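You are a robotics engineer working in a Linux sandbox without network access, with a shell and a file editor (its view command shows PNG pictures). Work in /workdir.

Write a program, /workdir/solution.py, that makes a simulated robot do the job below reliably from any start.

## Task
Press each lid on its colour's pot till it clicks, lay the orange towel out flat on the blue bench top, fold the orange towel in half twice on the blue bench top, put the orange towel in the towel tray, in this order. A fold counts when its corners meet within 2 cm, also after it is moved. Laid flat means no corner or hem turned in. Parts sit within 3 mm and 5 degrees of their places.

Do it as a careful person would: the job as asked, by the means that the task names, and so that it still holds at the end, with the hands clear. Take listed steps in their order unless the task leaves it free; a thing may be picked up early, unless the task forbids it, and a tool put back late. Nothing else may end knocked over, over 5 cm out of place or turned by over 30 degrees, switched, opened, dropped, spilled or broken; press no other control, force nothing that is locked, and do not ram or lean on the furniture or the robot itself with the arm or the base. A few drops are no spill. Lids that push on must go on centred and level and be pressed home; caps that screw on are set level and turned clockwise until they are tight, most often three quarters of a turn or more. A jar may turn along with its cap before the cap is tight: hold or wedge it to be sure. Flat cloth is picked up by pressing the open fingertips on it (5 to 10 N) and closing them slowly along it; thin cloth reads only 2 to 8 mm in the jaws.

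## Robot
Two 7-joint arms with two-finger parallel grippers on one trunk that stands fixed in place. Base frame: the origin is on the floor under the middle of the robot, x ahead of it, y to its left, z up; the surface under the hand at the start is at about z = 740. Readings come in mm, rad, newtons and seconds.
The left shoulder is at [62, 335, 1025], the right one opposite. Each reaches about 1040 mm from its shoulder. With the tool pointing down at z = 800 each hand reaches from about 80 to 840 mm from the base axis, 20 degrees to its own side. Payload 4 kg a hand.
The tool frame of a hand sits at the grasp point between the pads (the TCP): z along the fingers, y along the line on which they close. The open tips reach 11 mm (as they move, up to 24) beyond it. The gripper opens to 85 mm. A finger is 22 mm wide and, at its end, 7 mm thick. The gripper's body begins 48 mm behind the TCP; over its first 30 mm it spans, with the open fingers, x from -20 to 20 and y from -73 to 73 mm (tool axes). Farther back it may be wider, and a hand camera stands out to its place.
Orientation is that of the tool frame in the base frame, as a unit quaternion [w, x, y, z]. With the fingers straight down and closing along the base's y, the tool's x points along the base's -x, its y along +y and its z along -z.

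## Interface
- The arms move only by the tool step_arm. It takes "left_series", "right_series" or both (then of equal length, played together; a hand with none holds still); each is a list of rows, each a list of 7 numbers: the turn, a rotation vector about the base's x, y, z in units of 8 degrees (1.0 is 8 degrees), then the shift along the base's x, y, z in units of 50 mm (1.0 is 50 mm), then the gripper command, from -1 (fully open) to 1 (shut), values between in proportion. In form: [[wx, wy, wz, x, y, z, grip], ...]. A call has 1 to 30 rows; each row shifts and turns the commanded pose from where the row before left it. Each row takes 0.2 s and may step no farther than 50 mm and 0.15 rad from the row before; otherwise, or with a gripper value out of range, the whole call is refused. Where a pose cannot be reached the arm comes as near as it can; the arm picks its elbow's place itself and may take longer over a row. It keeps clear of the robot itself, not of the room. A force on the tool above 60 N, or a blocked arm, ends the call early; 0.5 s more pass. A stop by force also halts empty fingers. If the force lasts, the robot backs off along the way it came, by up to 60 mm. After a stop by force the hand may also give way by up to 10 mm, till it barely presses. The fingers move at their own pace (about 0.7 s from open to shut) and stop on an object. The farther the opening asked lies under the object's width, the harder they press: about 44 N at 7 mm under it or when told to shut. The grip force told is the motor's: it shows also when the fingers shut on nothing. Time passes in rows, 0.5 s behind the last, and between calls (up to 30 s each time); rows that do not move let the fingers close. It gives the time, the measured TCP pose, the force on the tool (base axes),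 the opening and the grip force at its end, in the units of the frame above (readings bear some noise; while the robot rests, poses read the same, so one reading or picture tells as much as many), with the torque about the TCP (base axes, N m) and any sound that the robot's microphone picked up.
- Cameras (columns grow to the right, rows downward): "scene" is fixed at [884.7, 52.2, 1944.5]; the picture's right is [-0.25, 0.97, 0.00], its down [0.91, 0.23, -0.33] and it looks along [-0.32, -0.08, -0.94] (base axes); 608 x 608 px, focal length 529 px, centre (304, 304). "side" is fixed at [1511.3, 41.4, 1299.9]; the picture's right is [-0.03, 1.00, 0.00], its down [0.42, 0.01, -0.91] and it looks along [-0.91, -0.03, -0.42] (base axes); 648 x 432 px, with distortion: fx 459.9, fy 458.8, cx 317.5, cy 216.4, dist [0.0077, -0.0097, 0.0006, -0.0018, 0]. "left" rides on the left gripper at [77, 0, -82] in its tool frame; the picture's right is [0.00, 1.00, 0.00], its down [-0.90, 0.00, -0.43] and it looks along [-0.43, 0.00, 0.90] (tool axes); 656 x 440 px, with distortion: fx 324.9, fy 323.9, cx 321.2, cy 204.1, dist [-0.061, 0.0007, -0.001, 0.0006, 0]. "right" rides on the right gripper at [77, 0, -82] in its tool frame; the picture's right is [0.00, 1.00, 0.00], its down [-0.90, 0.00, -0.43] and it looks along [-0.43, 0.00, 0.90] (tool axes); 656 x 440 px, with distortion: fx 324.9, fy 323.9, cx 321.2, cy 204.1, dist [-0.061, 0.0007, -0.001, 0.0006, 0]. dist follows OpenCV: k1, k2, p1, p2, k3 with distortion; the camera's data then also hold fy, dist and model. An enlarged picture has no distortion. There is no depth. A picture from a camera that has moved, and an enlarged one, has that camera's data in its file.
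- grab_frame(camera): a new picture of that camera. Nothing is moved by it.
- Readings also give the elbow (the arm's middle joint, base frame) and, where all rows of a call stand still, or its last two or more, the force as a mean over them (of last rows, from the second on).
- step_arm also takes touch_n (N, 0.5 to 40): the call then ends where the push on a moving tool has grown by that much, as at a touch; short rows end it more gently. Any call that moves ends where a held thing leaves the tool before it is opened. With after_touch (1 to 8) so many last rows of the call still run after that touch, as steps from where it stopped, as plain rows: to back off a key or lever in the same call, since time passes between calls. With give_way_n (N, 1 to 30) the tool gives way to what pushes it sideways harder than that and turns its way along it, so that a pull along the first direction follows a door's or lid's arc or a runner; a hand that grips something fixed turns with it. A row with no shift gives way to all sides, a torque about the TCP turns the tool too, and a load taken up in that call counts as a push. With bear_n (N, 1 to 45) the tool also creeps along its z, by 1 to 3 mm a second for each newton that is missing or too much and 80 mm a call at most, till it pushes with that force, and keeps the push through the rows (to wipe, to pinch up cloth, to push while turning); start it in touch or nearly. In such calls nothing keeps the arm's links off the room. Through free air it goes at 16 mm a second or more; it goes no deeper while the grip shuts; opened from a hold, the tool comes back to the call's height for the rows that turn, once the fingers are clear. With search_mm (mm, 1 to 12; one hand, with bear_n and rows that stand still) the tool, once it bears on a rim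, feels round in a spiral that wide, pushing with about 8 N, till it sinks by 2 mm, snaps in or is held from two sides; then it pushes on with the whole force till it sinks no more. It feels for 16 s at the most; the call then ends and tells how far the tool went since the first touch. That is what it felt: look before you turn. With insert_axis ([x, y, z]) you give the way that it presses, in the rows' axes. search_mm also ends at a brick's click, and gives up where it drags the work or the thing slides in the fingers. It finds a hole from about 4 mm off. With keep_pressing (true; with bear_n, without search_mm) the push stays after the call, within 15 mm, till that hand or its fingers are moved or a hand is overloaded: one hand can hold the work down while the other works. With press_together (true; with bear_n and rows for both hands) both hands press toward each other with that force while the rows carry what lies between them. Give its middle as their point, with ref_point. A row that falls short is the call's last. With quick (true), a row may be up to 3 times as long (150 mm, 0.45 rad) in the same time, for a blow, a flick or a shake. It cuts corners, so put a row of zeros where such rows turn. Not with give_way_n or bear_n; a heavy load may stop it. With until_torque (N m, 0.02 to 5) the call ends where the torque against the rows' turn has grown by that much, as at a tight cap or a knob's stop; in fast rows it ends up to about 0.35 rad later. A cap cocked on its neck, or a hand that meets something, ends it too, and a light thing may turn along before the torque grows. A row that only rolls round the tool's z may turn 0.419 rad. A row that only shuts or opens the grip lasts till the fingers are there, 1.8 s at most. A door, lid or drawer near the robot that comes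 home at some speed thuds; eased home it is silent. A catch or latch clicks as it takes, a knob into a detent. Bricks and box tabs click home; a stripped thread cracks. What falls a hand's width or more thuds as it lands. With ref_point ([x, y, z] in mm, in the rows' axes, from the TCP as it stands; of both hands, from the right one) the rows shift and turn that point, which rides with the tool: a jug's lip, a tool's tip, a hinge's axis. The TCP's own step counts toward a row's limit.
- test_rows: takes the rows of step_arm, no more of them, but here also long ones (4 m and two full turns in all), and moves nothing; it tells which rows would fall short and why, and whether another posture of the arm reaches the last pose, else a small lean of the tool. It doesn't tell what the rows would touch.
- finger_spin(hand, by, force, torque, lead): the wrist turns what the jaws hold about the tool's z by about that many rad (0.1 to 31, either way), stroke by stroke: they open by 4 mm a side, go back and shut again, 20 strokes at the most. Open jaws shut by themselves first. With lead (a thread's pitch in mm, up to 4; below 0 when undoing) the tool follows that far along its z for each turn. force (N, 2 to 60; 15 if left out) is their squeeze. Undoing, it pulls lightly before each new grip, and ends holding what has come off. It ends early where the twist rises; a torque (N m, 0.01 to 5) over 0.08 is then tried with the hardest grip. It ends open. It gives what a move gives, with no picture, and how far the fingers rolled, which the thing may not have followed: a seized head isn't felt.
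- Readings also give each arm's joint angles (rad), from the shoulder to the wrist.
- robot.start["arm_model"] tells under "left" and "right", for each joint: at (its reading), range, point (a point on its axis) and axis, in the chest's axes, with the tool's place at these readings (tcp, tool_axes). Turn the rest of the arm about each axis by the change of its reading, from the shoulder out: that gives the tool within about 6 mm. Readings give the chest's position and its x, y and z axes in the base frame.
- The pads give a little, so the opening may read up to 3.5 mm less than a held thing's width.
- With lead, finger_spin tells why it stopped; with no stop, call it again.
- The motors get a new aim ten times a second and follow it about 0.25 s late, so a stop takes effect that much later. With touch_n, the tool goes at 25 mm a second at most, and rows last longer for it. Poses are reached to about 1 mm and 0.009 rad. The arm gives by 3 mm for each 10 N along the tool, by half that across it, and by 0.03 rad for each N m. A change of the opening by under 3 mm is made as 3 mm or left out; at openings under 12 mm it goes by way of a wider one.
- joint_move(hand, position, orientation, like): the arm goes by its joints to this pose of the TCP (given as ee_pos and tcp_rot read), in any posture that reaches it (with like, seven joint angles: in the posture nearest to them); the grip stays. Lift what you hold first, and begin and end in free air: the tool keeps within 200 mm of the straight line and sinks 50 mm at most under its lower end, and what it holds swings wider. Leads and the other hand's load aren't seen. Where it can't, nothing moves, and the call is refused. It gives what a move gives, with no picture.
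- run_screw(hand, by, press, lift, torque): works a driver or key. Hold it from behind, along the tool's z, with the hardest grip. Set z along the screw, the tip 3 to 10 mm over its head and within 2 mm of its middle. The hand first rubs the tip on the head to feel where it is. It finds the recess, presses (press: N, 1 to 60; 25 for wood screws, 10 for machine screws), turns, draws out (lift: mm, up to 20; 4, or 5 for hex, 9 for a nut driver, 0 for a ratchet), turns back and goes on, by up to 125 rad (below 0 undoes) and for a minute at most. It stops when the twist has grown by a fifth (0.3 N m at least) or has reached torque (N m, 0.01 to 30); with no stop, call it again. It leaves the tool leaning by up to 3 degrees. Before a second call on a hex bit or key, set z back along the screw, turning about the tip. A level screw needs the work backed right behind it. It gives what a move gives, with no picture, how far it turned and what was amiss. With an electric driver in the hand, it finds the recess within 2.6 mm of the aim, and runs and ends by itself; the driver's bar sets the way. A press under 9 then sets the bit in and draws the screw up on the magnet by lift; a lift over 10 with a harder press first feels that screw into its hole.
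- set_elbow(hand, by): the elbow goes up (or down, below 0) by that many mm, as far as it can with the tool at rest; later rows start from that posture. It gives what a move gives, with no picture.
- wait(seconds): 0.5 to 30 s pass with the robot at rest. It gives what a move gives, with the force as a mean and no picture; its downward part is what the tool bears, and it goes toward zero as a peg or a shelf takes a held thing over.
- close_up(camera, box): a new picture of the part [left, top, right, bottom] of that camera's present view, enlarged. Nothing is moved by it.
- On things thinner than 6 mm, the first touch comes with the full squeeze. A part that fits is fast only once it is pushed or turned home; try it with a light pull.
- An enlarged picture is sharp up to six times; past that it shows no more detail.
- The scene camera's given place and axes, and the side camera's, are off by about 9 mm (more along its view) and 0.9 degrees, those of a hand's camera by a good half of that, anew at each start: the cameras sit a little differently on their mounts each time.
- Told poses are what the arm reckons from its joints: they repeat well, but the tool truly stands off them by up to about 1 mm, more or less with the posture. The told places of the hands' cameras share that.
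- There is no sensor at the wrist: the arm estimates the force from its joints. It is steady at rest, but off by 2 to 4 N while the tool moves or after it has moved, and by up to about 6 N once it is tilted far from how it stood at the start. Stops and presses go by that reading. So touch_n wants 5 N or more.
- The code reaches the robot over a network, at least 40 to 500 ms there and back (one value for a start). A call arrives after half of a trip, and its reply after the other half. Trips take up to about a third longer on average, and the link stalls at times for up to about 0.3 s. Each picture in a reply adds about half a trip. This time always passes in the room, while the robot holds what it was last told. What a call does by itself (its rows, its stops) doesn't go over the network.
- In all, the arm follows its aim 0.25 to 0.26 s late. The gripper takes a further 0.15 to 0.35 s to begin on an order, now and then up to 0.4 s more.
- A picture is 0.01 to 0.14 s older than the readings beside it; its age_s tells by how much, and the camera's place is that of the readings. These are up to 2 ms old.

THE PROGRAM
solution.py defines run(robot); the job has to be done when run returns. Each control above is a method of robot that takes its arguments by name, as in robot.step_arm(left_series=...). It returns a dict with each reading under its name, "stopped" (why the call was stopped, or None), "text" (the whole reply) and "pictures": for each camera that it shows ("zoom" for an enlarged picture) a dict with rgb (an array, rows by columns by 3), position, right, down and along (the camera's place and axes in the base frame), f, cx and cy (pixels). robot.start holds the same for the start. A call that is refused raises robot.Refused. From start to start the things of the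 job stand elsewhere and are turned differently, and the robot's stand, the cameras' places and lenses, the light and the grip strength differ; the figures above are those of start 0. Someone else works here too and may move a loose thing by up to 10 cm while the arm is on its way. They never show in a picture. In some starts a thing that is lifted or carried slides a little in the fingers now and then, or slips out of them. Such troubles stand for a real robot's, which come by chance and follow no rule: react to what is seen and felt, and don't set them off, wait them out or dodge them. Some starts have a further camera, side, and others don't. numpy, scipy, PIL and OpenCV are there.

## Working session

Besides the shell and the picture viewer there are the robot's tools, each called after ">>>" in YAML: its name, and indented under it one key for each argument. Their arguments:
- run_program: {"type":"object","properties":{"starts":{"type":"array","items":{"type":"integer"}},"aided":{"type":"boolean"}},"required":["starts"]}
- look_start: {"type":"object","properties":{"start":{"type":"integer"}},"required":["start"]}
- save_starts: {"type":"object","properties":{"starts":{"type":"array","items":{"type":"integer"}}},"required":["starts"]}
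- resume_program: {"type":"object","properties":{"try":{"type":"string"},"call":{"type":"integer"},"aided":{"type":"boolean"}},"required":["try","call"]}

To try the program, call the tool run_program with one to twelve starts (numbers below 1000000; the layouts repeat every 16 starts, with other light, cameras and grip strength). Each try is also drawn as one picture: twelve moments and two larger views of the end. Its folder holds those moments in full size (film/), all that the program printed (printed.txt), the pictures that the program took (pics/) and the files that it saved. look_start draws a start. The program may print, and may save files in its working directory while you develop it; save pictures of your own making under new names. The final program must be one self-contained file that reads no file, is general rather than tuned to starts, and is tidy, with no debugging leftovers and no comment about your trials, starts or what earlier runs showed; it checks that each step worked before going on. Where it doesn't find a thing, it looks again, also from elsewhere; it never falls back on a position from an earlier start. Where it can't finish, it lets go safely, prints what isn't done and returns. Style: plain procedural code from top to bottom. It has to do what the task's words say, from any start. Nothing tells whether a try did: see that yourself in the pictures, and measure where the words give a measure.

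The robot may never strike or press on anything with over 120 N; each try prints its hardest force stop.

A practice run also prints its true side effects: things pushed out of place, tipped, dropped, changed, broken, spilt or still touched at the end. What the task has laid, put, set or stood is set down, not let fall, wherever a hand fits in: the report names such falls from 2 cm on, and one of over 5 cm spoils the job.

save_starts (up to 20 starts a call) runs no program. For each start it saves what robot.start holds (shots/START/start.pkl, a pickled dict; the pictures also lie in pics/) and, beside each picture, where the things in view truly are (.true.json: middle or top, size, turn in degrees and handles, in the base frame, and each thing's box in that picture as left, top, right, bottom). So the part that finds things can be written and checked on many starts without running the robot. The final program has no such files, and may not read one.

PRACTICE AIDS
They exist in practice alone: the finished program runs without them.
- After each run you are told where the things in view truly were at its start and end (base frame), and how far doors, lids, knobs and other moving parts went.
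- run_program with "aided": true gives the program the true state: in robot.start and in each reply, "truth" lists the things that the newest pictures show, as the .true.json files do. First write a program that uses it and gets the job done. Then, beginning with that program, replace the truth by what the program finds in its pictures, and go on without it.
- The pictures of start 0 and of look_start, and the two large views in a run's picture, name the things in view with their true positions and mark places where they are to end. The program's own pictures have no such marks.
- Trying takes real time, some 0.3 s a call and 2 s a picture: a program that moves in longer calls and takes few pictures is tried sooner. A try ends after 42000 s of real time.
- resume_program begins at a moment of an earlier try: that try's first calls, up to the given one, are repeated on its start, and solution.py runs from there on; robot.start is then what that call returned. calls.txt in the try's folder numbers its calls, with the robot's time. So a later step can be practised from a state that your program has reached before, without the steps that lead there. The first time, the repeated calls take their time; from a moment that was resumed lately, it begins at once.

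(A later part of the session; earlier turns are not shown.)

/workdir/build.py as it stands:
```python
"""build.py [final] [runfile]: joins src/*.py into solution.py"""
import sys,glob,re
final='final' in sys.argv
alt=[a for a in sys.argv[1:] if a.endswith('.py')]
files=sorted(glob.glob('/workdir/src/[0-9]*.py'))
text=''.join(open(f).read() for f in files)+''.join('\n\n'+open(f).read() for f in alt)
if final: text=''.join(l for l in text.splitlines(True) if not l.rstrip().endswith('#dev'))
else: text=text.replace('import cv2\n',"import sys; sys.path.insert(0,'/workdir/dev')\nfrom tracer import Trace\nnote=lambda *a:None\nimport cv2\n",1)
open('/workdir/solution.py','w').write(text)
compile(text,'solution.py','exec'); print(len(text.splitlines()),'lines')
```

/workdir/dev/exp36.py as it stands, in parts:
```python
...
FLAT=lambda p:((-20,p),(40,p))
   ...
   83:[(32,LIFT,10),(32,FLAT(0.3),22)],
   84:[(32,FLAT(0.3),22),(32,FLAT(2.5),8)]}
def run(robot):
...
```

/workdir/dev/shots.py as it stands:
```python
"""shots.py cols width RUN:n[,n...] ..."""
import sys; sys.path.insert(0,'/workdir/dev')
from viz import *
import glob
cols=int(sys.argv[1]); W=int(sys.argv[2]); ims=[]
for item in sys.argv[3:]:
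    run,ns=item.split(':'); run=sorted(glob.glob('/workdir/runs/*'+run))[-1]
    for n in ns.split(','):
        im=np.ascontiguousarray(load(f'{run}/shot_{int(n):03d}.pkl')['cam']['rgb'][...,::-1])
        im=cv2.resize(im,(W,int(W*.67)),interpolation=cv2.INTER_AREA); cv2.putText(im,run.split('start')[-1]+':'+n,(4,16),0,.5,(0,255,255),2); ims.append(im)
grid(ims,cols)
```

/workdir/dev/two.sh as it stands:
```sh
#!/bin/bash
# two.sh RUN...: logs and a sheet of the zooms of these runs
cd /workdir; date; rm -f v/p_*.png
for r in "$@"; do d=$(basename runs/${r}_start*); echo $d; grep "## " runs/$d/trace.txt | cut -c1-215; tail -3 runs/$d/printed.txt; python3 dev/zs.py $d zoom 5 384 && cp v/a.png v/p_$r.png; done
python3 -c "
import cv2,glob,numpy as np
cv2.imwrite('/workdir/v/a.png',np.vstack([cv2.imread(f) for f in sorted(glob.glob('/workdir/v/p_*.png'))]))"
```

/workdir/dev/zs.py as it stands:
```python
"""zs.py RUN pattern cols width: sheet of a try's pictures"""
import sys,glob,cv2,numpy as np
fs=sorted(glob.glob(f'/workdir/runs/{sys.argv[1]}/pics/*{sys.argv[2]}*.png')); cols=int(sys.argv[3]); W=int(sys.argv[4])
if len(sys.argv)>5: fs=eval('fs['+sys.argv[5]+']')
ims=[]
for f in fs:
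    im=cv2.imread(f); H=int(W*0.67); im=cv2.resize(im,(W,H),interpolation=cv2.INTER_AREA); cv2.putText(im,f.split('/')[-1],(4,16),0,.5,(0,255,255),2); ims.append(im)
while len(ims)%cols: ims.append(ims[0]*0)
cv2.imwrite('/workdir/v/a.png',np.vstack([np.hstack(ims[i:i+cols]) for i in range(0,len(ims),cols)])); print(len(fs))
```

>>> resume_program:
  try: "080_start113"
  call: 260
  aided: true

```text
start 113: the program ran to its end; ended at 532 s after 30 calls; force stops 0; side effects: none; picture: runs/081_start113/film.png
truly, at the start (base frame, mm): red pot lid middle [498.0, -451.0, 746.0], turned -143.0 degrees; yellow pot lid middle [761.0, -437.0, 746.0], turned 164.0 degrees; green pot lid middle [372.0, -310.0, 746.0], turned 126.0 degrees; purple pot lid middle [460.0, -354.0, 746.0], turned -104.0 degrees; orange towel middle [543.0, 25.0, 758.0], its own corners [[528.0, -24.0, 741.0], [603.0, -65.0, 762.0], [643.0, 60.0, 741.0], [446.0, 154.0, 741.0]], 26% lying open; blue bench top top [680.0, 50.0, 740.0], turned -90.0 degrees; tray top [537.0, 434.0, 744.0], turned -109.0 degrees; towel tray middle [537.0, 434.0, 757.0], turned -109.0 degrees
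truly, at the end (base frame, mm): red pot lid middle [406.0, -250.0, 783.0], turned -114.0 degrees; yellow pot lid middle [482.0, -250.0, 783.0], turned -176.0 degrees; green pot lid middle [558.0, -250.0, 783.0], turned 130.0 degrees; purple pot lid middle [634.0, -250.0, 783.0], turned -93.0 degrees; orange towel middle [462.0, 31.0, 743.0], its own corners [[366.0, -102.0, 753.0], [360.0, 168.0, 741.0], [356.0, 168.0, 743.0], [356.0, -111.0, 749.0]], 50% lying open; blue bench top top [680.0, 50.0, 740.0], turned -90.0 degrees; tray top [537.0, 434.0, 744.0], turned -109.0 degrees; towel tray middle [537.0, 434.0, 757.0], turned -109.0 degrees
```

```bash
cd /workdir && bash dev/two.sh 081 | grep -v pinched
```

```text
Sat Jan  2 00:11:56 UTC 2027
081_start113
## TRIAL right (32, ((-20, 2.5), (40, 2.5)), 8)
## G right down tip 8.2 0.9 bottom,top [(2, 3, 1), (-2, 1, 2)] peak 13.0 w 48.9 g 0.9 Fz 8.5 T -0.09
## G right half tip 20.6 1.2 bottom,top [(4, 11, 1), (0, 11, 5)] peak 15.0 w 20.1 g 1.5 Fz 7.1 T -0.35
## G right shut tip 33.4 1.8 bottom,top [(4, 33, 2), (0, 33, 4)] peak 22.0 w 3.9 g 5.1 Fz 7.2 T -0.38
## slack [('right', 3.9, 4.5)]
## G right lifted tip 33.4 32.6 bottom,top [(6, 33, 40), (-2, 32, 35)] peak 48.0 w 3.3 g 29.9 Fz 0.8 T -0.18
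## G right released tip 13.9 50.0 bottom,top [(2, 17, 14), (-6, 9, 8)] peak 18.0 w 40.5 g 0.1 Fz -0.1 T -0.25
## TRIAL left (32, ((-20, 1.2), (40, 1.2)), 14)
## G left down tip 10.3 0.2 bottom,top [(2, 1, 1), (-2, 0, 2)] peak 18.0 w 49.5 g 3.1 Fz 14.8 T -0.24
## G left half tip 20.2 1.2 bottom,top [(4, 9, 0), (0, 12, 6)] peak 18.0 w 19.5 g 1.3 Fz 13.2 T -0.2
## G left shut tip 31.7 0.9 bottom,top [(4, 31, 1), (0, 30, 5)] peak 18.0 w 3.9 g 30.1 Fz 16.5 T 0.02
## G left lifted tip 31.9 29.1 bottom,top [(2, 31, 29), (-4, 30, 33)] peak 46.0 w 3.9 g 29.9 Fz -0.6 T -0.13
## G left released tip 12.4 47.3 bottom,top [(-4, 8, 1), (-8, 8, 3)] peak 18.0 w 39.9 g 0.0 Fz -1.7 T 0.2
4
```

View /workdir/v/a.png

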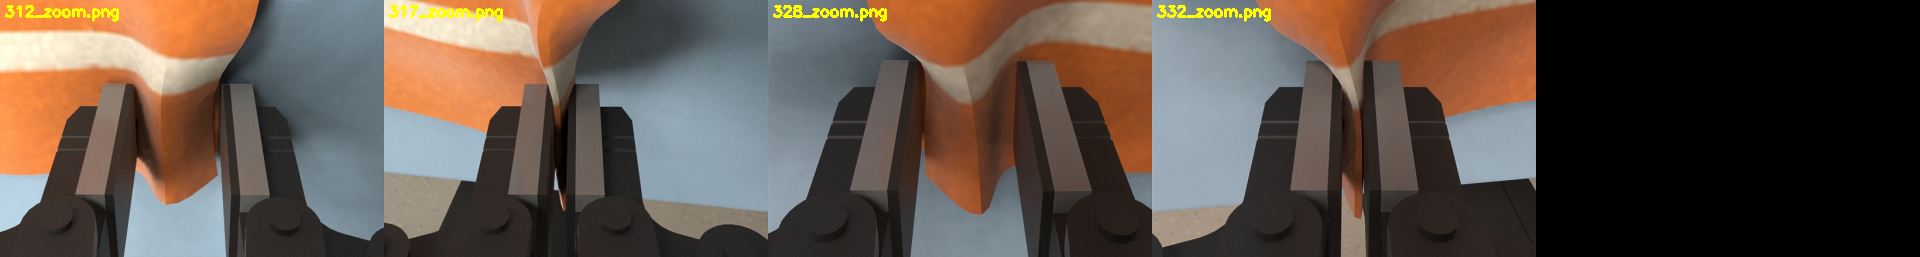

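```bash
cd /workdir && python3 - <<'E'
s=open('dev/exp36.py').read()
s=s.replace("84:[(32,FLAT(0.3),22),(32,FLAT(2.5),8)]}","84:[(32,FLAT(0.3),22),(32,FLAT(2.5),8)],85:[(32,FLAT(2.5),8,7),(32,FLAT(1.2),14,7)],86:[(32,FLAT(1.2),14,7),(32,FLAT(2.5),8,7)]}")
open('dev/exp36.py','w').write(s)
E
python3 build.py dev/common.py dev/exp36.py
```

```text
1723 lines
```

>>> resume_program:
  try: "080_start113"
  call: 260
  aided: true

```text
start 113: the program ran to its end; ended at 533 s after 30 calls; force stops 0; side effects: none; picture: runs/082_start113/film.png
truly, at the start (base frame, mm): red pot lid middle [498.0, -451.0, 746.0], turned -143.0 degrees; yellow pot lid middle [761.0, -437.0, 746.0], turned 164.0 degrees; green pot lid middle [372.0, -310.0, 746.0], turned 126.0 degrees; purple pot lid middle [460.0, -354.0, 746.0], turned -104.0 degrees; orange towel middle [543.0, 25.0, 758.0], its own corners [[528.0, -24.0, 741.0], [603.0, -65.0, 762.0], [643.0, 60.0, 741.0], [446.0, 154.0, 741.0]], 26% lying open; blue bench top top [680.0, 50.0, 740.0], turned -90.0 degrees; tray top [537.0, 434.0, 744.0], turned -109.0 degrees; towel tray middle [537.0, 434.0, 757.0], turned -109.0 degrees
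truly, at the end (base frame, mm): red pot lid middle [406.0, -250.0, 783.0], turned -114.0 degrees; yellow pot lid middle [482.0, -250.0, 783.0], turned -176.0 degrees; green pot lid middle [558.0, -250.0, 783.0], turned 130.0 degrees; purple pot lid middle [634.0, -250.0, 783.0], turned -93.0 degrees; orange towel middle [460.0, 28.0, 743.0], its own corners [[362.0, -105.0, 752.0], [363.0, 172.0, 743.0], [354.0, 156.0, 748.0], [353.0, -114.0, 751.0]], 50% lying open; blue bench top top [680.0, 50.0, 740.0], turned -90.0 degrees; tray top [537.0, 434.0, 744.0], turned -109.0 degrees; towel tray middle [537.0, 434.0, 757.0], turned -109.0 degrees
```

>>> resume_program:
  try: "080_start113"
  call: 260
  aided: true

```text
start 113: the program ran to its end; ended at 535 s after 31 calls; force stops 0; side effects: none; picture: runs/083_start113/film.png
truly, at the start (base frame, mm): red pot lid middle [498.0, -451.0, 746.0], turned -143.0 degrees; yellow pot lid middle [761.0, -437.0, 746.0], turned 164.0 degrees; green pot lid middle [372.0, -310.0, 746.0], turned 126.0 degrees; purple pot lid middle [460.0, -354.0, 746.0], turned -104.0 degrees; orange towel middle [543.0, 25.0, 758.0], its own corners [[528.0, -24.0, 741.0], [603.0, -65.0, 762.0], [643.0, 60.0, 741.0], [446.0, 154.0, 741.0]], 26% lying open; blue bench top top [680.0, 50.0, 740.0], turned -90.0 degrees; tray top [537.0, 434.0, 744.0], turned -109.0 degrees; towel tray middle [537.0, 434.0, 757.0], turned -109.0 degrees
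truly, at the end (base frame, mm): red pot lid middle [406.0, -250.0, 783.0], turned -114.0 degrees; yellow pot lid middle [482.0, -250.0, 783.0], turned -176.0 degrees; green pot lid middle [558.0, -250.0, 783.0], turned 130.0 degrees; purple pot lid middle [634.0, -250.0, 783.0], turned -93.0 degrees; orange towel middle [460.0, 37.0, 743.0], its own corners [[355.0, -103.0, 743.0], [361.0, 166.0, 742.0], [357.0, 169.0, 743.0], [352.0, -90.0, 743.0]], 49% lying open; blue bench top top [680.0, 50.0, 740.0], turned -90.0 degrees; tray top [537.0, 434.0, 744.0], turned -109.0 degrees; towel tray middle [537.0, 434.0, 757.0], turned -109.0 degrees
```

>>> resume_program:
  try: "080_start113"
  call: 260
  aided: true

```text
start 113: the program ran to its end; ended at 533 s after 30 calls; force stops 0; side effects: none; picture: runs/084_start113/film.png
truly, at the start (base frame, mm): red pot lid middle [498.0, -451.0, 746.0], turned -143.0 degrees; yellow pot lid middle [761.0, -437.0, 746.0], turned 164.0 degrees; green pot lid middle [372.0, -310.0, 746.0], turned 126.0 degrees; purple pot lid middle [460.0, -354.0, 746.0], turned -104.0 degrees; orange towel middle [543.0, 25.0, 758.0], its own corners [[528.0, -24.0, 741.0], [603.0, -65.0, 762.0], [643.0, 60.0, 741.0], [446.0, 154.0, 741.0]], 26% lying open; blue bench top top [680.0, 50.0, 740.0], turned -90.0 degrees; tray top [537.0, 434.0, 744.0], turned -109.0 degrees; towel tray middle [537.0, 434.0, 757.0], turned -109.0 degrees
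truly, at the end (base frame, mm): red pot lid middle [406.0, -250.0, 783.0], turned -114.0 degrees; yellow pot lid middle [482.0, -250.0, 783.0], turned -176.0 degrees; green pot lid middle [558.0, -250.0, 783.0], turned 130.0 degrees; purple pot lid middle [634.0, -250.0, 783.0], turned -93.0 degrees; orange towel middle [457.0, 15.0, 743.0], its own corners [[372.0, -136.0, 751.0], [345.0, 144.0, 742.0], [340.0, 142.0, 743.0], [361.0, -127.0, 750.0]], 50% lying open; blue bench top top [680.0, 50.0, 740.0], turned -90.0 degrees; tray top [537.0, 434.0, 744.0], turned -109.0 degrees; towel tray middle [537.0, 434.0, 757.0], turned -109.0 degrees
```

>>> resume_program:
  try: "080_start113"
  call: 260
  aided: true

```text
start 113: the program ran to its end; ended at 532 s after 30 calls; force stops 0; side effects: none; picture: runs/085_start113/film.png
truly, at the start (base frame, mm): red pot lid middle [498.0, -451.0, 746.0], turned -143.0 degrees; yellow pot lid middle [761.0, -437.0, 746.0], turned 164.0 degrees; green pot lid middle [372.0, -310.0, 746.0], turned 126.0 degrees; purple pot lid middle [460.0, -354.0, 746.0], turned -104.0 degrees; orange towel middle [543.0, 25.0, 758.0], its own corners [[528.0, -24.0, 741.0], [603.0, -65.0, 762.0], [643.0, 60.0, 741.0], [446.0, 154.0, 741.0]], 26% lying open; blue bench top top [680.0, 50.0, 740.0], turned -90.0 degrees; tray top [537.0, 434.0, 744.0], turned -109.0 degrees; towel tray middle [537.0, 434.0, 757.0], turned -109.0 degrees
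truly, at the end (base frame, mm): red pot lid middle [406.0, -250.0, 783.0], turned -114.0 degrees; yellow pot lid middle [482.0, -250.0, 783.0], turned -176.0 degrees; green pot lid middle [558.0, -250.0, 783.0], turned 130.0 degrees; purple pot lid middle [634.0, -250.0, 783.0], turned -93.0 degrees; orange towel middle [461.0, 30.0, 743.0], its own corners [[358.0, -108.0, 743.0], [361.0, 175.0, 741.0], [359.0, 156.0, 745.0], [354.0, -110.0, 744.0]], 50% lying open; blue bench top top [680.0, 50.0, 740.0], turned -90.0 degrees; tray top [537.0, 434.0, 744.0], turned -109.0 degrees; towel tray middle [537.0, 434.0, 757.0], turned -109.0 degrees
```

>>> resume_program:
  try: "080_start113"
  call: 260
  aided: true

```text
start 113: the program ran to its end; ended at 532 s after 30 calls; force stops 0; side effects: none; picture: runs/086_start113/film.png
truly, at the start (base frame, mm): red pot lid middle [498.0, -451.0, 746.0], turned -143.0 degrees; yellow pot lid middle [761.0, -437.0, 746.0], turned 164.0 degrees; green pot lid middle [372.0, -310.0, 746.0], turned 126.0 degrees; purple pot lid middle [460.0, -354.0, 746.0], turned -104.0 degrees; orange towel middle [543.0, 25.0, 758.0], its own corners [[528.0, -24.0, 741.0], [603.0, -65.0, 762.0], [643.0, 60.0, 741.0], [446.0, 154.0, 741.0]], 26% lying open; blue bench top top [680.0, 50.0, 740.0], turned -90.0 degrees; tray top [537.0, 434.0, 744.0], turned -109.0 degrees; towel tray middle [537.0, 434.0, 757.0], turned -109.0 degrees
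truly, at the end (base frame, mm): red pot lid middle [406.0, -250.0, 783.0], turned -114.0 degrees; yellow pot lid middle [482.0, -250.0, 783.0], turned -176.0 degrees; green pot lid middle [558.0, -250.0, 783.0], turned 130.0 degrees; purple pot lid middle [634.0, -250.0, 783.0], turned -93.0 degrees; orange towel middle [466.0, 29.0, 743.0], its own corners [[362.0, -113.0, 744.0], [367.0, 168.0, 741.0], [367.0, 159.0, 743.0], [359.0, -99.0, 742.0]], 49% lying open; blue bench top top [680.0, 50.0, 740.0], turned -90.0 degrees; tray top [537.0, 434.0, 744.0], turned -109.0 degrees; towel tray middle [537.0, 434.0, 757.0], turned -109.0 degrees
```

```bash
cd /workdir && bash dev/two.sh 082 083 084 085 086 | grep -v "pinched\|slack"
```

```text
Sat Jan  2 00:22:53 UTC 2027
082_start113
## TRIAL right (32, ((-20, 1.2), (40, 1.2)), 14)
## G right down tip 10.7 0.5 bottom,top [(2, 3, 1), (-2, 1, 2)] peak 13.0 w 49.5 g 2.7 Fz 13.2 T -0.51
## G right half tip 21.3 1.0 bottom,top [(4, 13, 1), (2, 13, 5)] peak 17.0 w 20.4 g 1.9 Fz 14.3 T -0.44
## G right shut tip 30.8 1.5 bottom,top [(4, 30, 7), (-2, 29, 5)] peak 22.0 w 3.9 g 7.2 Fz 13.1 T -0.45
## G right lifted tip 30.1 29.7 bottom,top [(4, 29, 38), (-4, 29, 33)] peak 45.0 w 3.6 g 30.4 Fz 0.6 T -0.24
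## G right released tip 11.2 47.3 bottom,top [(0, 13, 13), (-8, 5, 10)] peak 18.0 w 40.5 g 0.0 Fz 0.1 T -0.23
## TRIAL left (32, ((-20, 2.5), (9, 2.5), (15, -3), (24, -3), (32, 0)), 10)
## G left down tip 8.0 0.6 bottom,top [(2, 1, 1), (-2, -1, 2)] peak 18.0 w 48.3 g 0.5 Fz 9.8 T 0.0
## G left half tip 22.9 1.1 bottom,top [(6, 16, 3), (-1, 15, 5)] peak 18.0 w 20.4 g 1.1 Fz 8.8 T -0.06
## G left shut tip 30.8 2.0 bottom,top [(9, 18, 1), (-1, 30, 2)] peak 20.0 w 2.7 g 30.3 Fz 12.8 T 0.05
## G left lifted tip 31.7 31.2 bottom,top [(8, 19, 27), (-3, 31, 31)] peak 49.0 w 2.7 g 29.7 Fz 0.0 T 0.04
## G left released tip 12.5 48.9 bottom,top [(2, 0, 3), (-7, 16, 8)] peak 21.0 w 40.5 g 0.0 Fz -1.1 T 0.18
4
083_start113
## TRIAL right (32, ((-20, 2.5), (9, 2.5), (15, -3), (24, -3), (32, 0)), 10)
## G right down tip 8.3 0.9 bottom,top [(2, 3, 1), (-2, 1, 2)] peak 13.0 w 48.9 g 1.7 Fz 10.3 T -0.21
## G right half tip 23.1 1.6 bottom,top [(4, 12, 1), (2, 15, 8)] peak 17.0 w 20.1 g 0.4 Fz 10.3 T -0.36
## G right shut tip 31.0 2.4 bottom,top [(6, 12, 6), (0, 31, 2)] peak 15.0 w 2.4 g 13.2 Fz 11.8 T -0.09
## G right lifted tip 30.7 32.4 bottom,top [(0, 3, 3), (-2, 31, 31)] peak 46.0 w 2.4 g 30.0 Fz 0.8 T -0.24
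## G right released tip 12.3 49.6 bottom,top [(0, 3, 3), (-2, 15, 3)] peak 18.0 w 40.5 g 0.0 Fz 0.2 T -0.21
## TRIAL left (32, ((-20, 0.3), (40, 0.3)), 22)
## G left down tip 10.4 -0.3 bottom,top [(3, -1, 1), (0, -2, 2)] peak 17.0 w 51.3 g 5.1 Fz 20.8 T 0.13
## G left half tip 14.0 -0.8 bottom,top [(7, 6, 1), (0, 6, 3)] peak 17.0 w 22.8 g 4.4 Fz 21.3 T 0.37
## G left shut tip 35.9 1.4 bottom,top [(7, 35, 3), (0, 35, 4)] peak 27.0 w 3.6 g 10.7 Fz 25.0 T -0.16
## G left lifted tip 37.7 26.2 bottom,top [(5, 37, 28), (-1, 37, 27)] peak 42.0 w 3.3 g 29.4 Fz -1.4 T 0.01
## G left released tip 18.3 43.0 bottom,top [(-1, 7, 2), (-5, 4, 3)] peak 18.0 w 40.5 g 0.0 Fz -0.9 T -0.21
4
084_start113
## TRIAL right (32, ((-20, 0.3), (40, 0.3)), 22)
## G right down tip 11.4 -0.1 bottom,top [(2, 2, 1), (0, 0, 3)] peak 13.0 w 50.7 g 4.9 Fz 20.3 T -0.44
## G right half tip 12.8 -0.4 bottom,top [(6, 4, 1), (2, 5, 4)] peak 19.0 w 22.5 g 6.0 Fz 22.7 T 0.11
## G right shut tip 37.3 1.8 bottom,top [(6, 37, 2), (2, 37, 5)] peak 23.0 w 2.7 g 10.8 Fz 23.4 T -0.39
## G right lifted tip 38.0 25.7 bottom,top [(6, 31, 17), (-2, 38, 28)] peak 42.0 w 2.7 g 29.8 Fz 0.5 T -0.35
## G right released tip 18.1 43.2 bottom,top [(6, -11, 13), (-4, -5, 11)] peak 16.0 w 39.9 g 0.1 Fz 0.5 T -0.14
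## TRIAL left (32, ((-20, 2.5), (40, 2.5)), 8)
## G left down tip 8.1 0.7 bottom,top [(1, 2, 1), (-2, 1, 2)] peak 16.0 w 48.3 g 0.7 Fz 6.9 T -0.05
## G left half tip 20.5 0.7 bottom,top [(5, 12, 2), (-2, 12, 4)] peak 16.0 w 20.1 g 1.6 Fz 8.0 T 0.12
## G left shut tip 32.7 1.4 bottom,top [(3, 32, 5), (-3, 32, 4)] peak 18.0 w 3.6 g 28.2 Fz 8.7 T 0.04
## G left lifted tip 33.8 32.5 bottom,top [(3, 33, 36), (-4, 33, 35)] peak 49.0 w 3.6 g 27.6 Fz 0.4 T -0.14
## G left released tip 14.9 50.4 bottom,top [(-4, 9, 2), (-9, 11, 3)] peak 16.0 w 39.6 g 0.1 Fz -1.1 T -0.06
4
085_start113
## TRIAL right (32, ((-20, 2.5), (40, 2.5)), 8, 7)
## G right down tip 7.5 2.1 bottom,top [(2, 2, 1), (-2, 0, 3)] peak 13.0 w 48.9 g 0.9 Fz 8.3 T -0.05
## G right half tip 20.2 2.5 bottom,top [(2, 11, 1), (-2, 11, 4)] peak 16.0 w 20.1 g 1.3 Fz 6.7 T -0.08
## G right shut tip 33.9 2.4 bottom,top [(2, 34, 3), (-2, 33, 4)] peak 17.0 w 4.5 g 3.4 Fz 6.7 T -0.31
## G right lifted tip 34.4 34.0 bottom,top [(0, 34, 35), (-2, 33, 36)] peak 49.0 w 3.6 g 29.8 Fz 0.3 T -0.36
## G right released tip 14.9 51.5 bottom,top [(-4, 11, 3), (-8, 11, 5)] peak 16.0 w 40.5 g 0.2 Fz -0.3 T -0.28
## TRIAL left (32, ((-20, 1.2), (40, 1.2)), 14, 7)
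## G left down tip 9.1 1.4 bottom,top [(2, 2, 1), (-2, 1, 2)] peak 16.0 w 49.5 g 3.2 Fz 15.3 T 0.03
## G left half tip 19.8 1.2 bottom,top [(5, 11, 1), (1, 11, 2)] peak 15.0 w 20.7 g 1.4 Fz 13.9 T 0.18
## G left shut tip 32.7 2.2 bottom,top [(4, 31, 0), (-1, 32, 2)] peak 17.0 w 3.6 g 3.2 Fz 13.4 T 0.18
## G left lifted tip 33.7 31.5 bottom,top [(1, 7, 1), (-4, 33, 32)] peak 46.0 w 2.4 g 29.8 Fz -0.7 T -0.07
## G left released tip 14.4 48.4 bottom,top [(-2, 0, 1), (-4, 19, 5)] peak 19.0 w 40.5 g 0.0 Fz -1.6 T 0.03
4
086_start113
## TRIAL right (32, ((-20, 1.2), (40, 1.2)), 14, 7)
## G right down tip 9.4 1.7 bottom,top [(2, 3, 1), (-2, 1, 2)] peak 13.0 w 49.5 g 3.0 Fz 14.7 T -0.29
## G right half tip 21.5 2.1 bottom,top [(4, 13, 1), (2, 12, 6)] peak 16.0 w 20.4 g 1.2 Fz 13.5 T -0.33
## G right shut tip 32.1 2.1 bottom,top [(4, 32, 1), (0, 31, 4)] peak 17.0 w 2.4 g 29.6 Fz 13.4 T -0.24
## G right lifted tip 31.3 29.7 bottom,top [(0, 13, 9), (-2, 31, 32)] peak 45.0 w 2.4 g 29.6 Fz -0.3 T -0.3
## G right released tip 12.6 47.5 bottom,top [(-2, 5, 4), (-4, 19, 2)] peak 17.0 w 39.6 g 0.1 Fz 1.0 T -0.23
## TRIAL left (32, ((-20, 2.5), (40, 2.5)), 8, 7)
## G left down tip 9.0 1.7 bottom,top [(2, 2, 1), (-1, 1, 2)] peak 17.0 w 48.9 g 0.2 Fz 7.9 T 0.22
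## G left half tip 20.3 2.4 bottom,top [(4, 11, 1), (3, 12, 2)] peak 18.0 w 19.5 g 1.5 Fz 5.0 T 0.3
## G left shut tip 33.1 1.8 bottom,top [(5, 32, 0), (4, 33, 1)] peak 17.0 w 2.7 g 12.9 Fz 8.5 T -0.01
## G left lifted tip 33.5 33.5 bottom,top [(1, 12, 1), (4, 33, 33)] peak 46.0 w 2.4 g 29.7 Fz -0.2 T -0.1
## G left released tip 14.3 50.7 bottom,top [(2, 9, 1), (2, 18, 3)] peak 17.0 w 40.5 g 0.0 Fz -1.5 T 0.23
4
```

View /workdir/v/a.png

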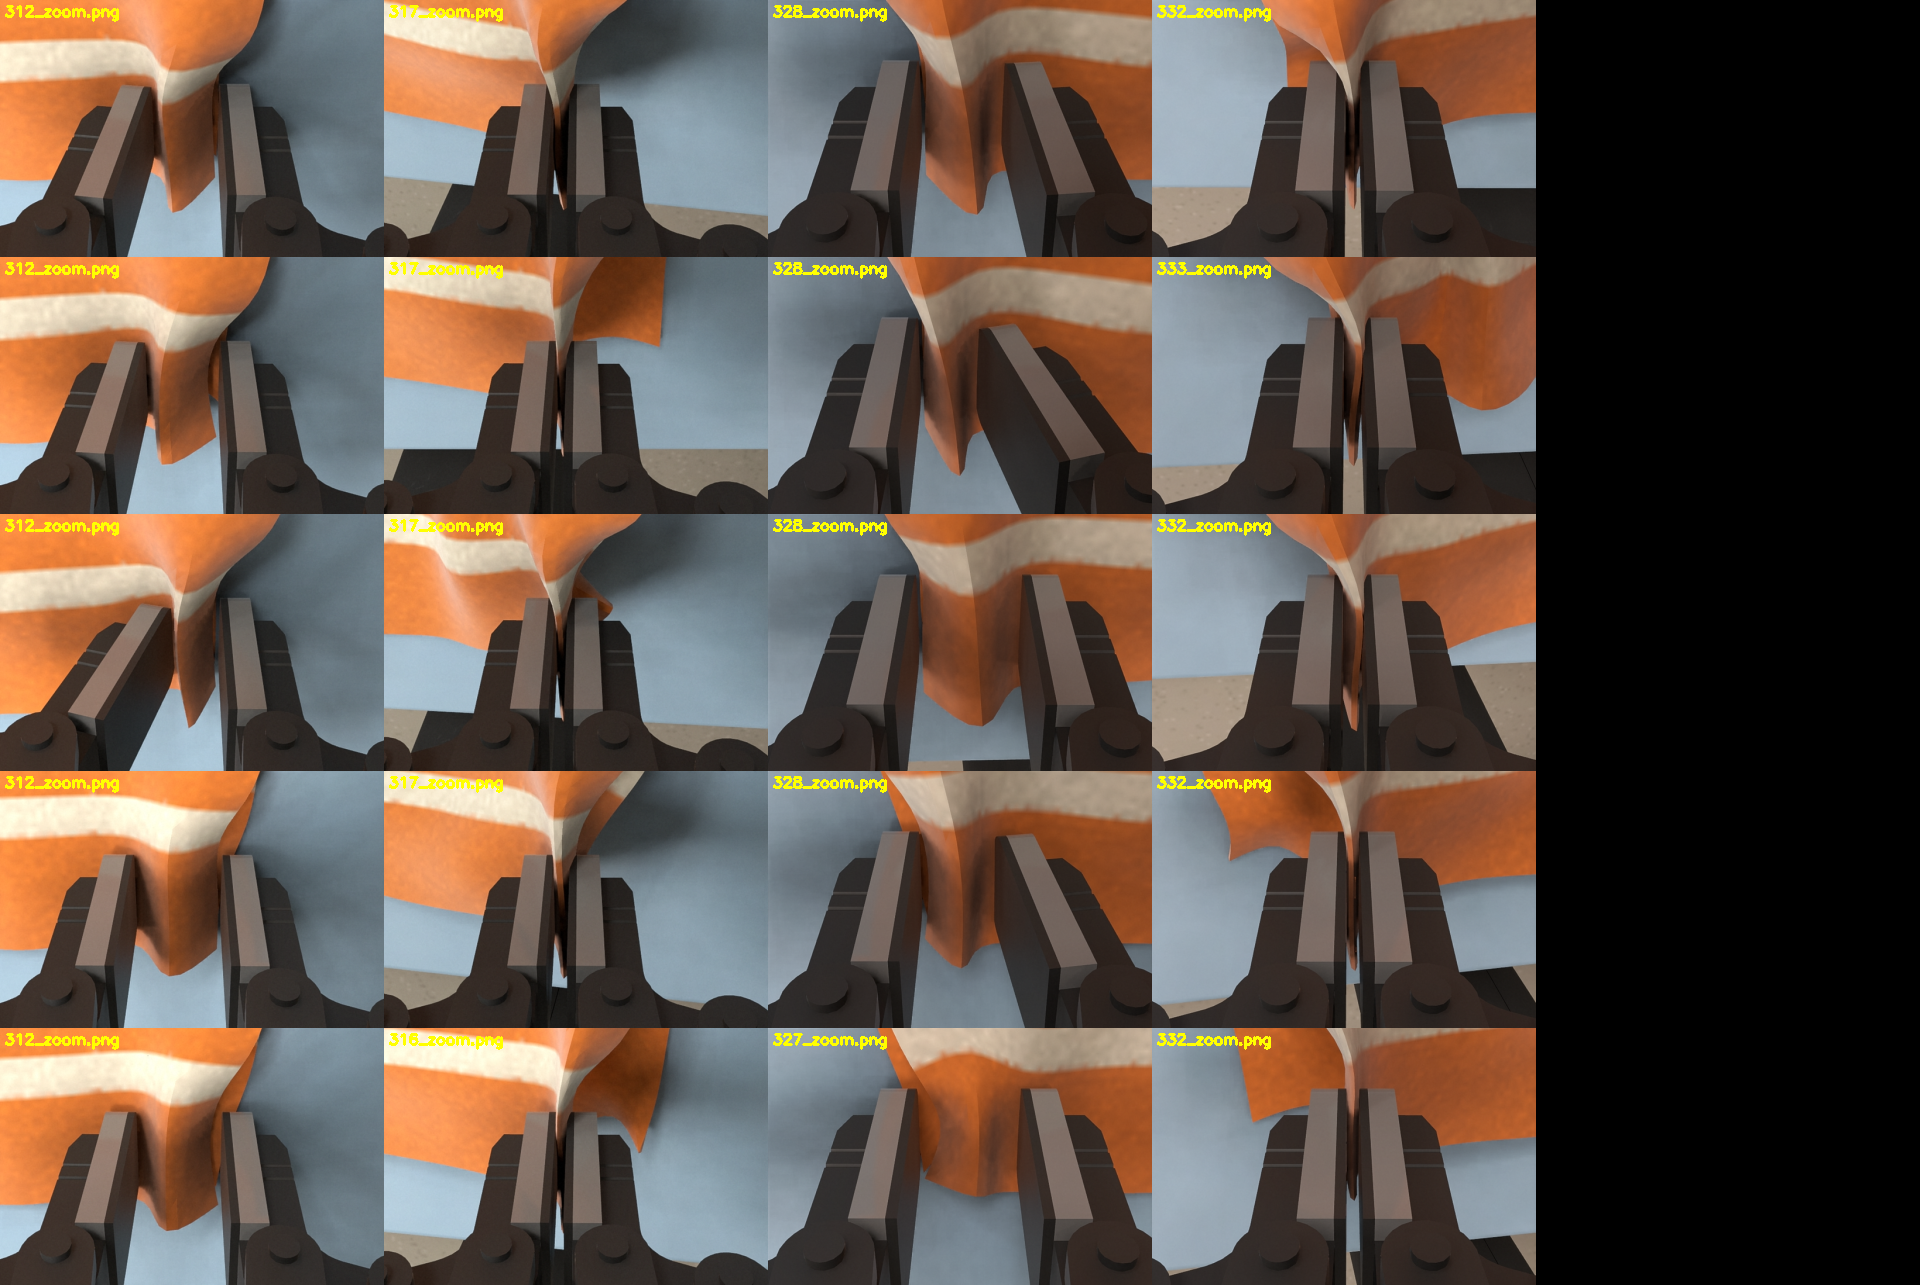

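```bash
cd /workdir && grep -E "## (LG|corner)" runs/072_start105/trace.txt | cut -c1-200 | head -16; for s in 122 124 125; do grep -E "grab" runs/080_start$s/trace.txt | grep -E "lay_doubled|free_corner" | cut -c1-70;  grep -B3 "STAGE fold2" runs/080_start$s/trace.txt | grep grab | cut -c1-60; done
```

```text
## LG down tips [374, -227, 1] [566, -211, 4] c0,c3,c2,c1 [[364, -238, 1], [362, -230, 3], [361, 62, 3], [362, 56, 1]] most 300 top 12.0 [(38.5, 0.1), (47.9, 0.0)] leans [0. 3.] [ -6. -15.]
## LG shut tips [376, -205, 1] [548, -210, 4] c0,c3,c2,c1 [[367, -208, 1], [364, -208, 5], [362, 56, 3], [362, 52, 1]] most 264 top 20.0 [(2.5, 31.7), (8.3, 13.6)] leans [-0.  8.] [ -6. -15.]
## LG eased tips [375, -204, 11] [546, -210, 12] c0,c3,c2,c1 [[367, -206, 10], [364, -207, 15], [364, 57, 3], [365, 53, 1]] most 264 top 28.0 [(2.5, 31.8), (7.2, 20.0)] leans [-0.  8.] [ -7. -15.]
## LG hanging tips [374, -220, 287] [544, -227, 258] c0,c3,c2,c1 [[367, -222, 283], [363, -223, 286], [361, -210, 23], [360, -219, 21]] most 265 top 305.0 [(2.5, 31.3), (7.2, 20.8)] leans [22. -1.] [ 
## LG station tips [376, -8, 174] [547, -15, 142] c0,c3,c2,c1 [[367, -9, 172], [365, -9, 176], [371, -129, 1], [379, -137, 3]] most 216 top 191.0 [(2.5, 31.7), (4.3, 31.8)] leans [12. -0.] [-0.  0.]
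## corner [ 375. -138.] 8.4 [0.15 0.39 0.68 0.   0.   0.  ]
## LG station tips [377, -50, 84] [547, -31, 61] c0,c3,c2,c1 [[369, -52, 82], [366, -53, 87], [371, -133, 1], [380, -141, 3]] most 122 top 101.0 [(2.5, 31.9), (4.3, 32.3)] leans [12.  1.] [0. 0.]
## corner [339.  15.] -86.4 [0.52 0.59 0.23 0.   0.   0.  ]
## corner [ 376. -143.] 11.0 [0.15 0.42 0.73 0.   0.   0.  ]
## LG laid tips [385, -113, 13] [554, -86, 10] c0,c3,c2,c1 [[377, -115, 11], [375, -116, 16], [374, -143, 1], [383, -151, 4]] most 38 top 30.0 [(2.5, 32.6), (4.3, 31.7)] leans [12.  2.] [-0. -0.]
## LG released tips [387, -132, 53] [589, -79, 70] c0,c3,c2,c1 [[380, -139, 4], [377, -137, 7], [372, -145, 1], [381, -153, 2]] most 17 top 22.0 [(30.2, 0.1), (40.3, 0.1)] leans [12.  2.] [-0. -0.]
## LG before press tips [387, -132, 53] [589, -79, 70] c0,c3,c2,c1 [[380, -139, 4], [377, -137, 7], [372, -145, 1], [381, -153, 2]] most 17 top 22.0 [(30.2, 0.1), (40.3, 0.1)] leans [12.  2.] [-0. -0.
## LG pressed tips [390, -145, 9] [589, -79, 70] c0,c3,c2,c1 [[382, -148, 3], [379, -147, 4], [372, -145, 1], [381, -153, 1]] most 12 top 22.0 [(30.2, 0.0), (40.3, 0.0)] leans [12.  2.] [-0. -0.]
## LG after press tips [390, -146, 53] [589, -79, 70] c0,c3,c2,c1 [[382, -146, 4], [379, -145, 5], [372, -145, 1], [381, -153, 1]] most 12 top 22.0 [(30.2, 0.1), (40.3, 0.1)] leans [12.  2.] [-0. -0.]
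## LG overview tips [393, -553, 248] [466, 23, 283] c0,c3,c2,c1 [[382, -146, 4], [379, -145, 5], [372, -145, 1], [381, -153, 1]] most 12 top 22.0 [(85.3, 0.0), (85.3, 0.2)] leans [ 0. -0.] [ -0. -23.]
## LG down tips [393, -553, 248] [553, -41, 1] c0,c3,c2,c1 [[382, -146, 4], [379, -145, 5], [372, -145, 1], [381, -153, 1]] most 12 top 22.0 [(50.0, 1.2), (85.3, 0.0)] leans [ 0. -0.] [-4. -1.]
320 grab side_view<report<lay_doubled<fold_again camer=side
322 grab side_view<report<lay_doubled<fold_again camer=side
324 grab snap<free_corner<lay_doubled<fold_again camer=right
326 grab side_view<report<lay_doubled<fold_again camer=side
328 grab snap<free_corner<lay_doubled<fold_again camer=right
336 grab snap<look<look_down<overview camer=left
258 grab side_view<report<lay_doubled<fold_again camer=side
260 grab side_view<report<lay_doubled<fold_again camer=side
262 grab snap<free_corner<lay_doubled<fold_again camer=right
264 grab side_view<report<lay_doubled<fold_again camer=side
266 grab snap<free_corner<lay_doubled<fold_again camer=right
274 grab snap<look<look_down<overview camer=left
304 grab side_view<report<lay_doubled<fold_again camer=side
306 grab side_view<report<lay_doubled<fold_again camer=side
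308 grab snap<free_corner<lay_doubled<fold_again camer=right
310 grab side_view<report<lay_doubled<fold_again camer=side
312 grab snap<free_corner<lay_doubled<fold_again camer=right
320 grab snap<look<look_down<overview camer=right
```

```bash
cd /workdir && python3 dev/shots.py 4 490 080_start122:320,322,326,336 080_start124:258,260,264,274 080_start125:304,306,310,320
```

```text
(no output)
```

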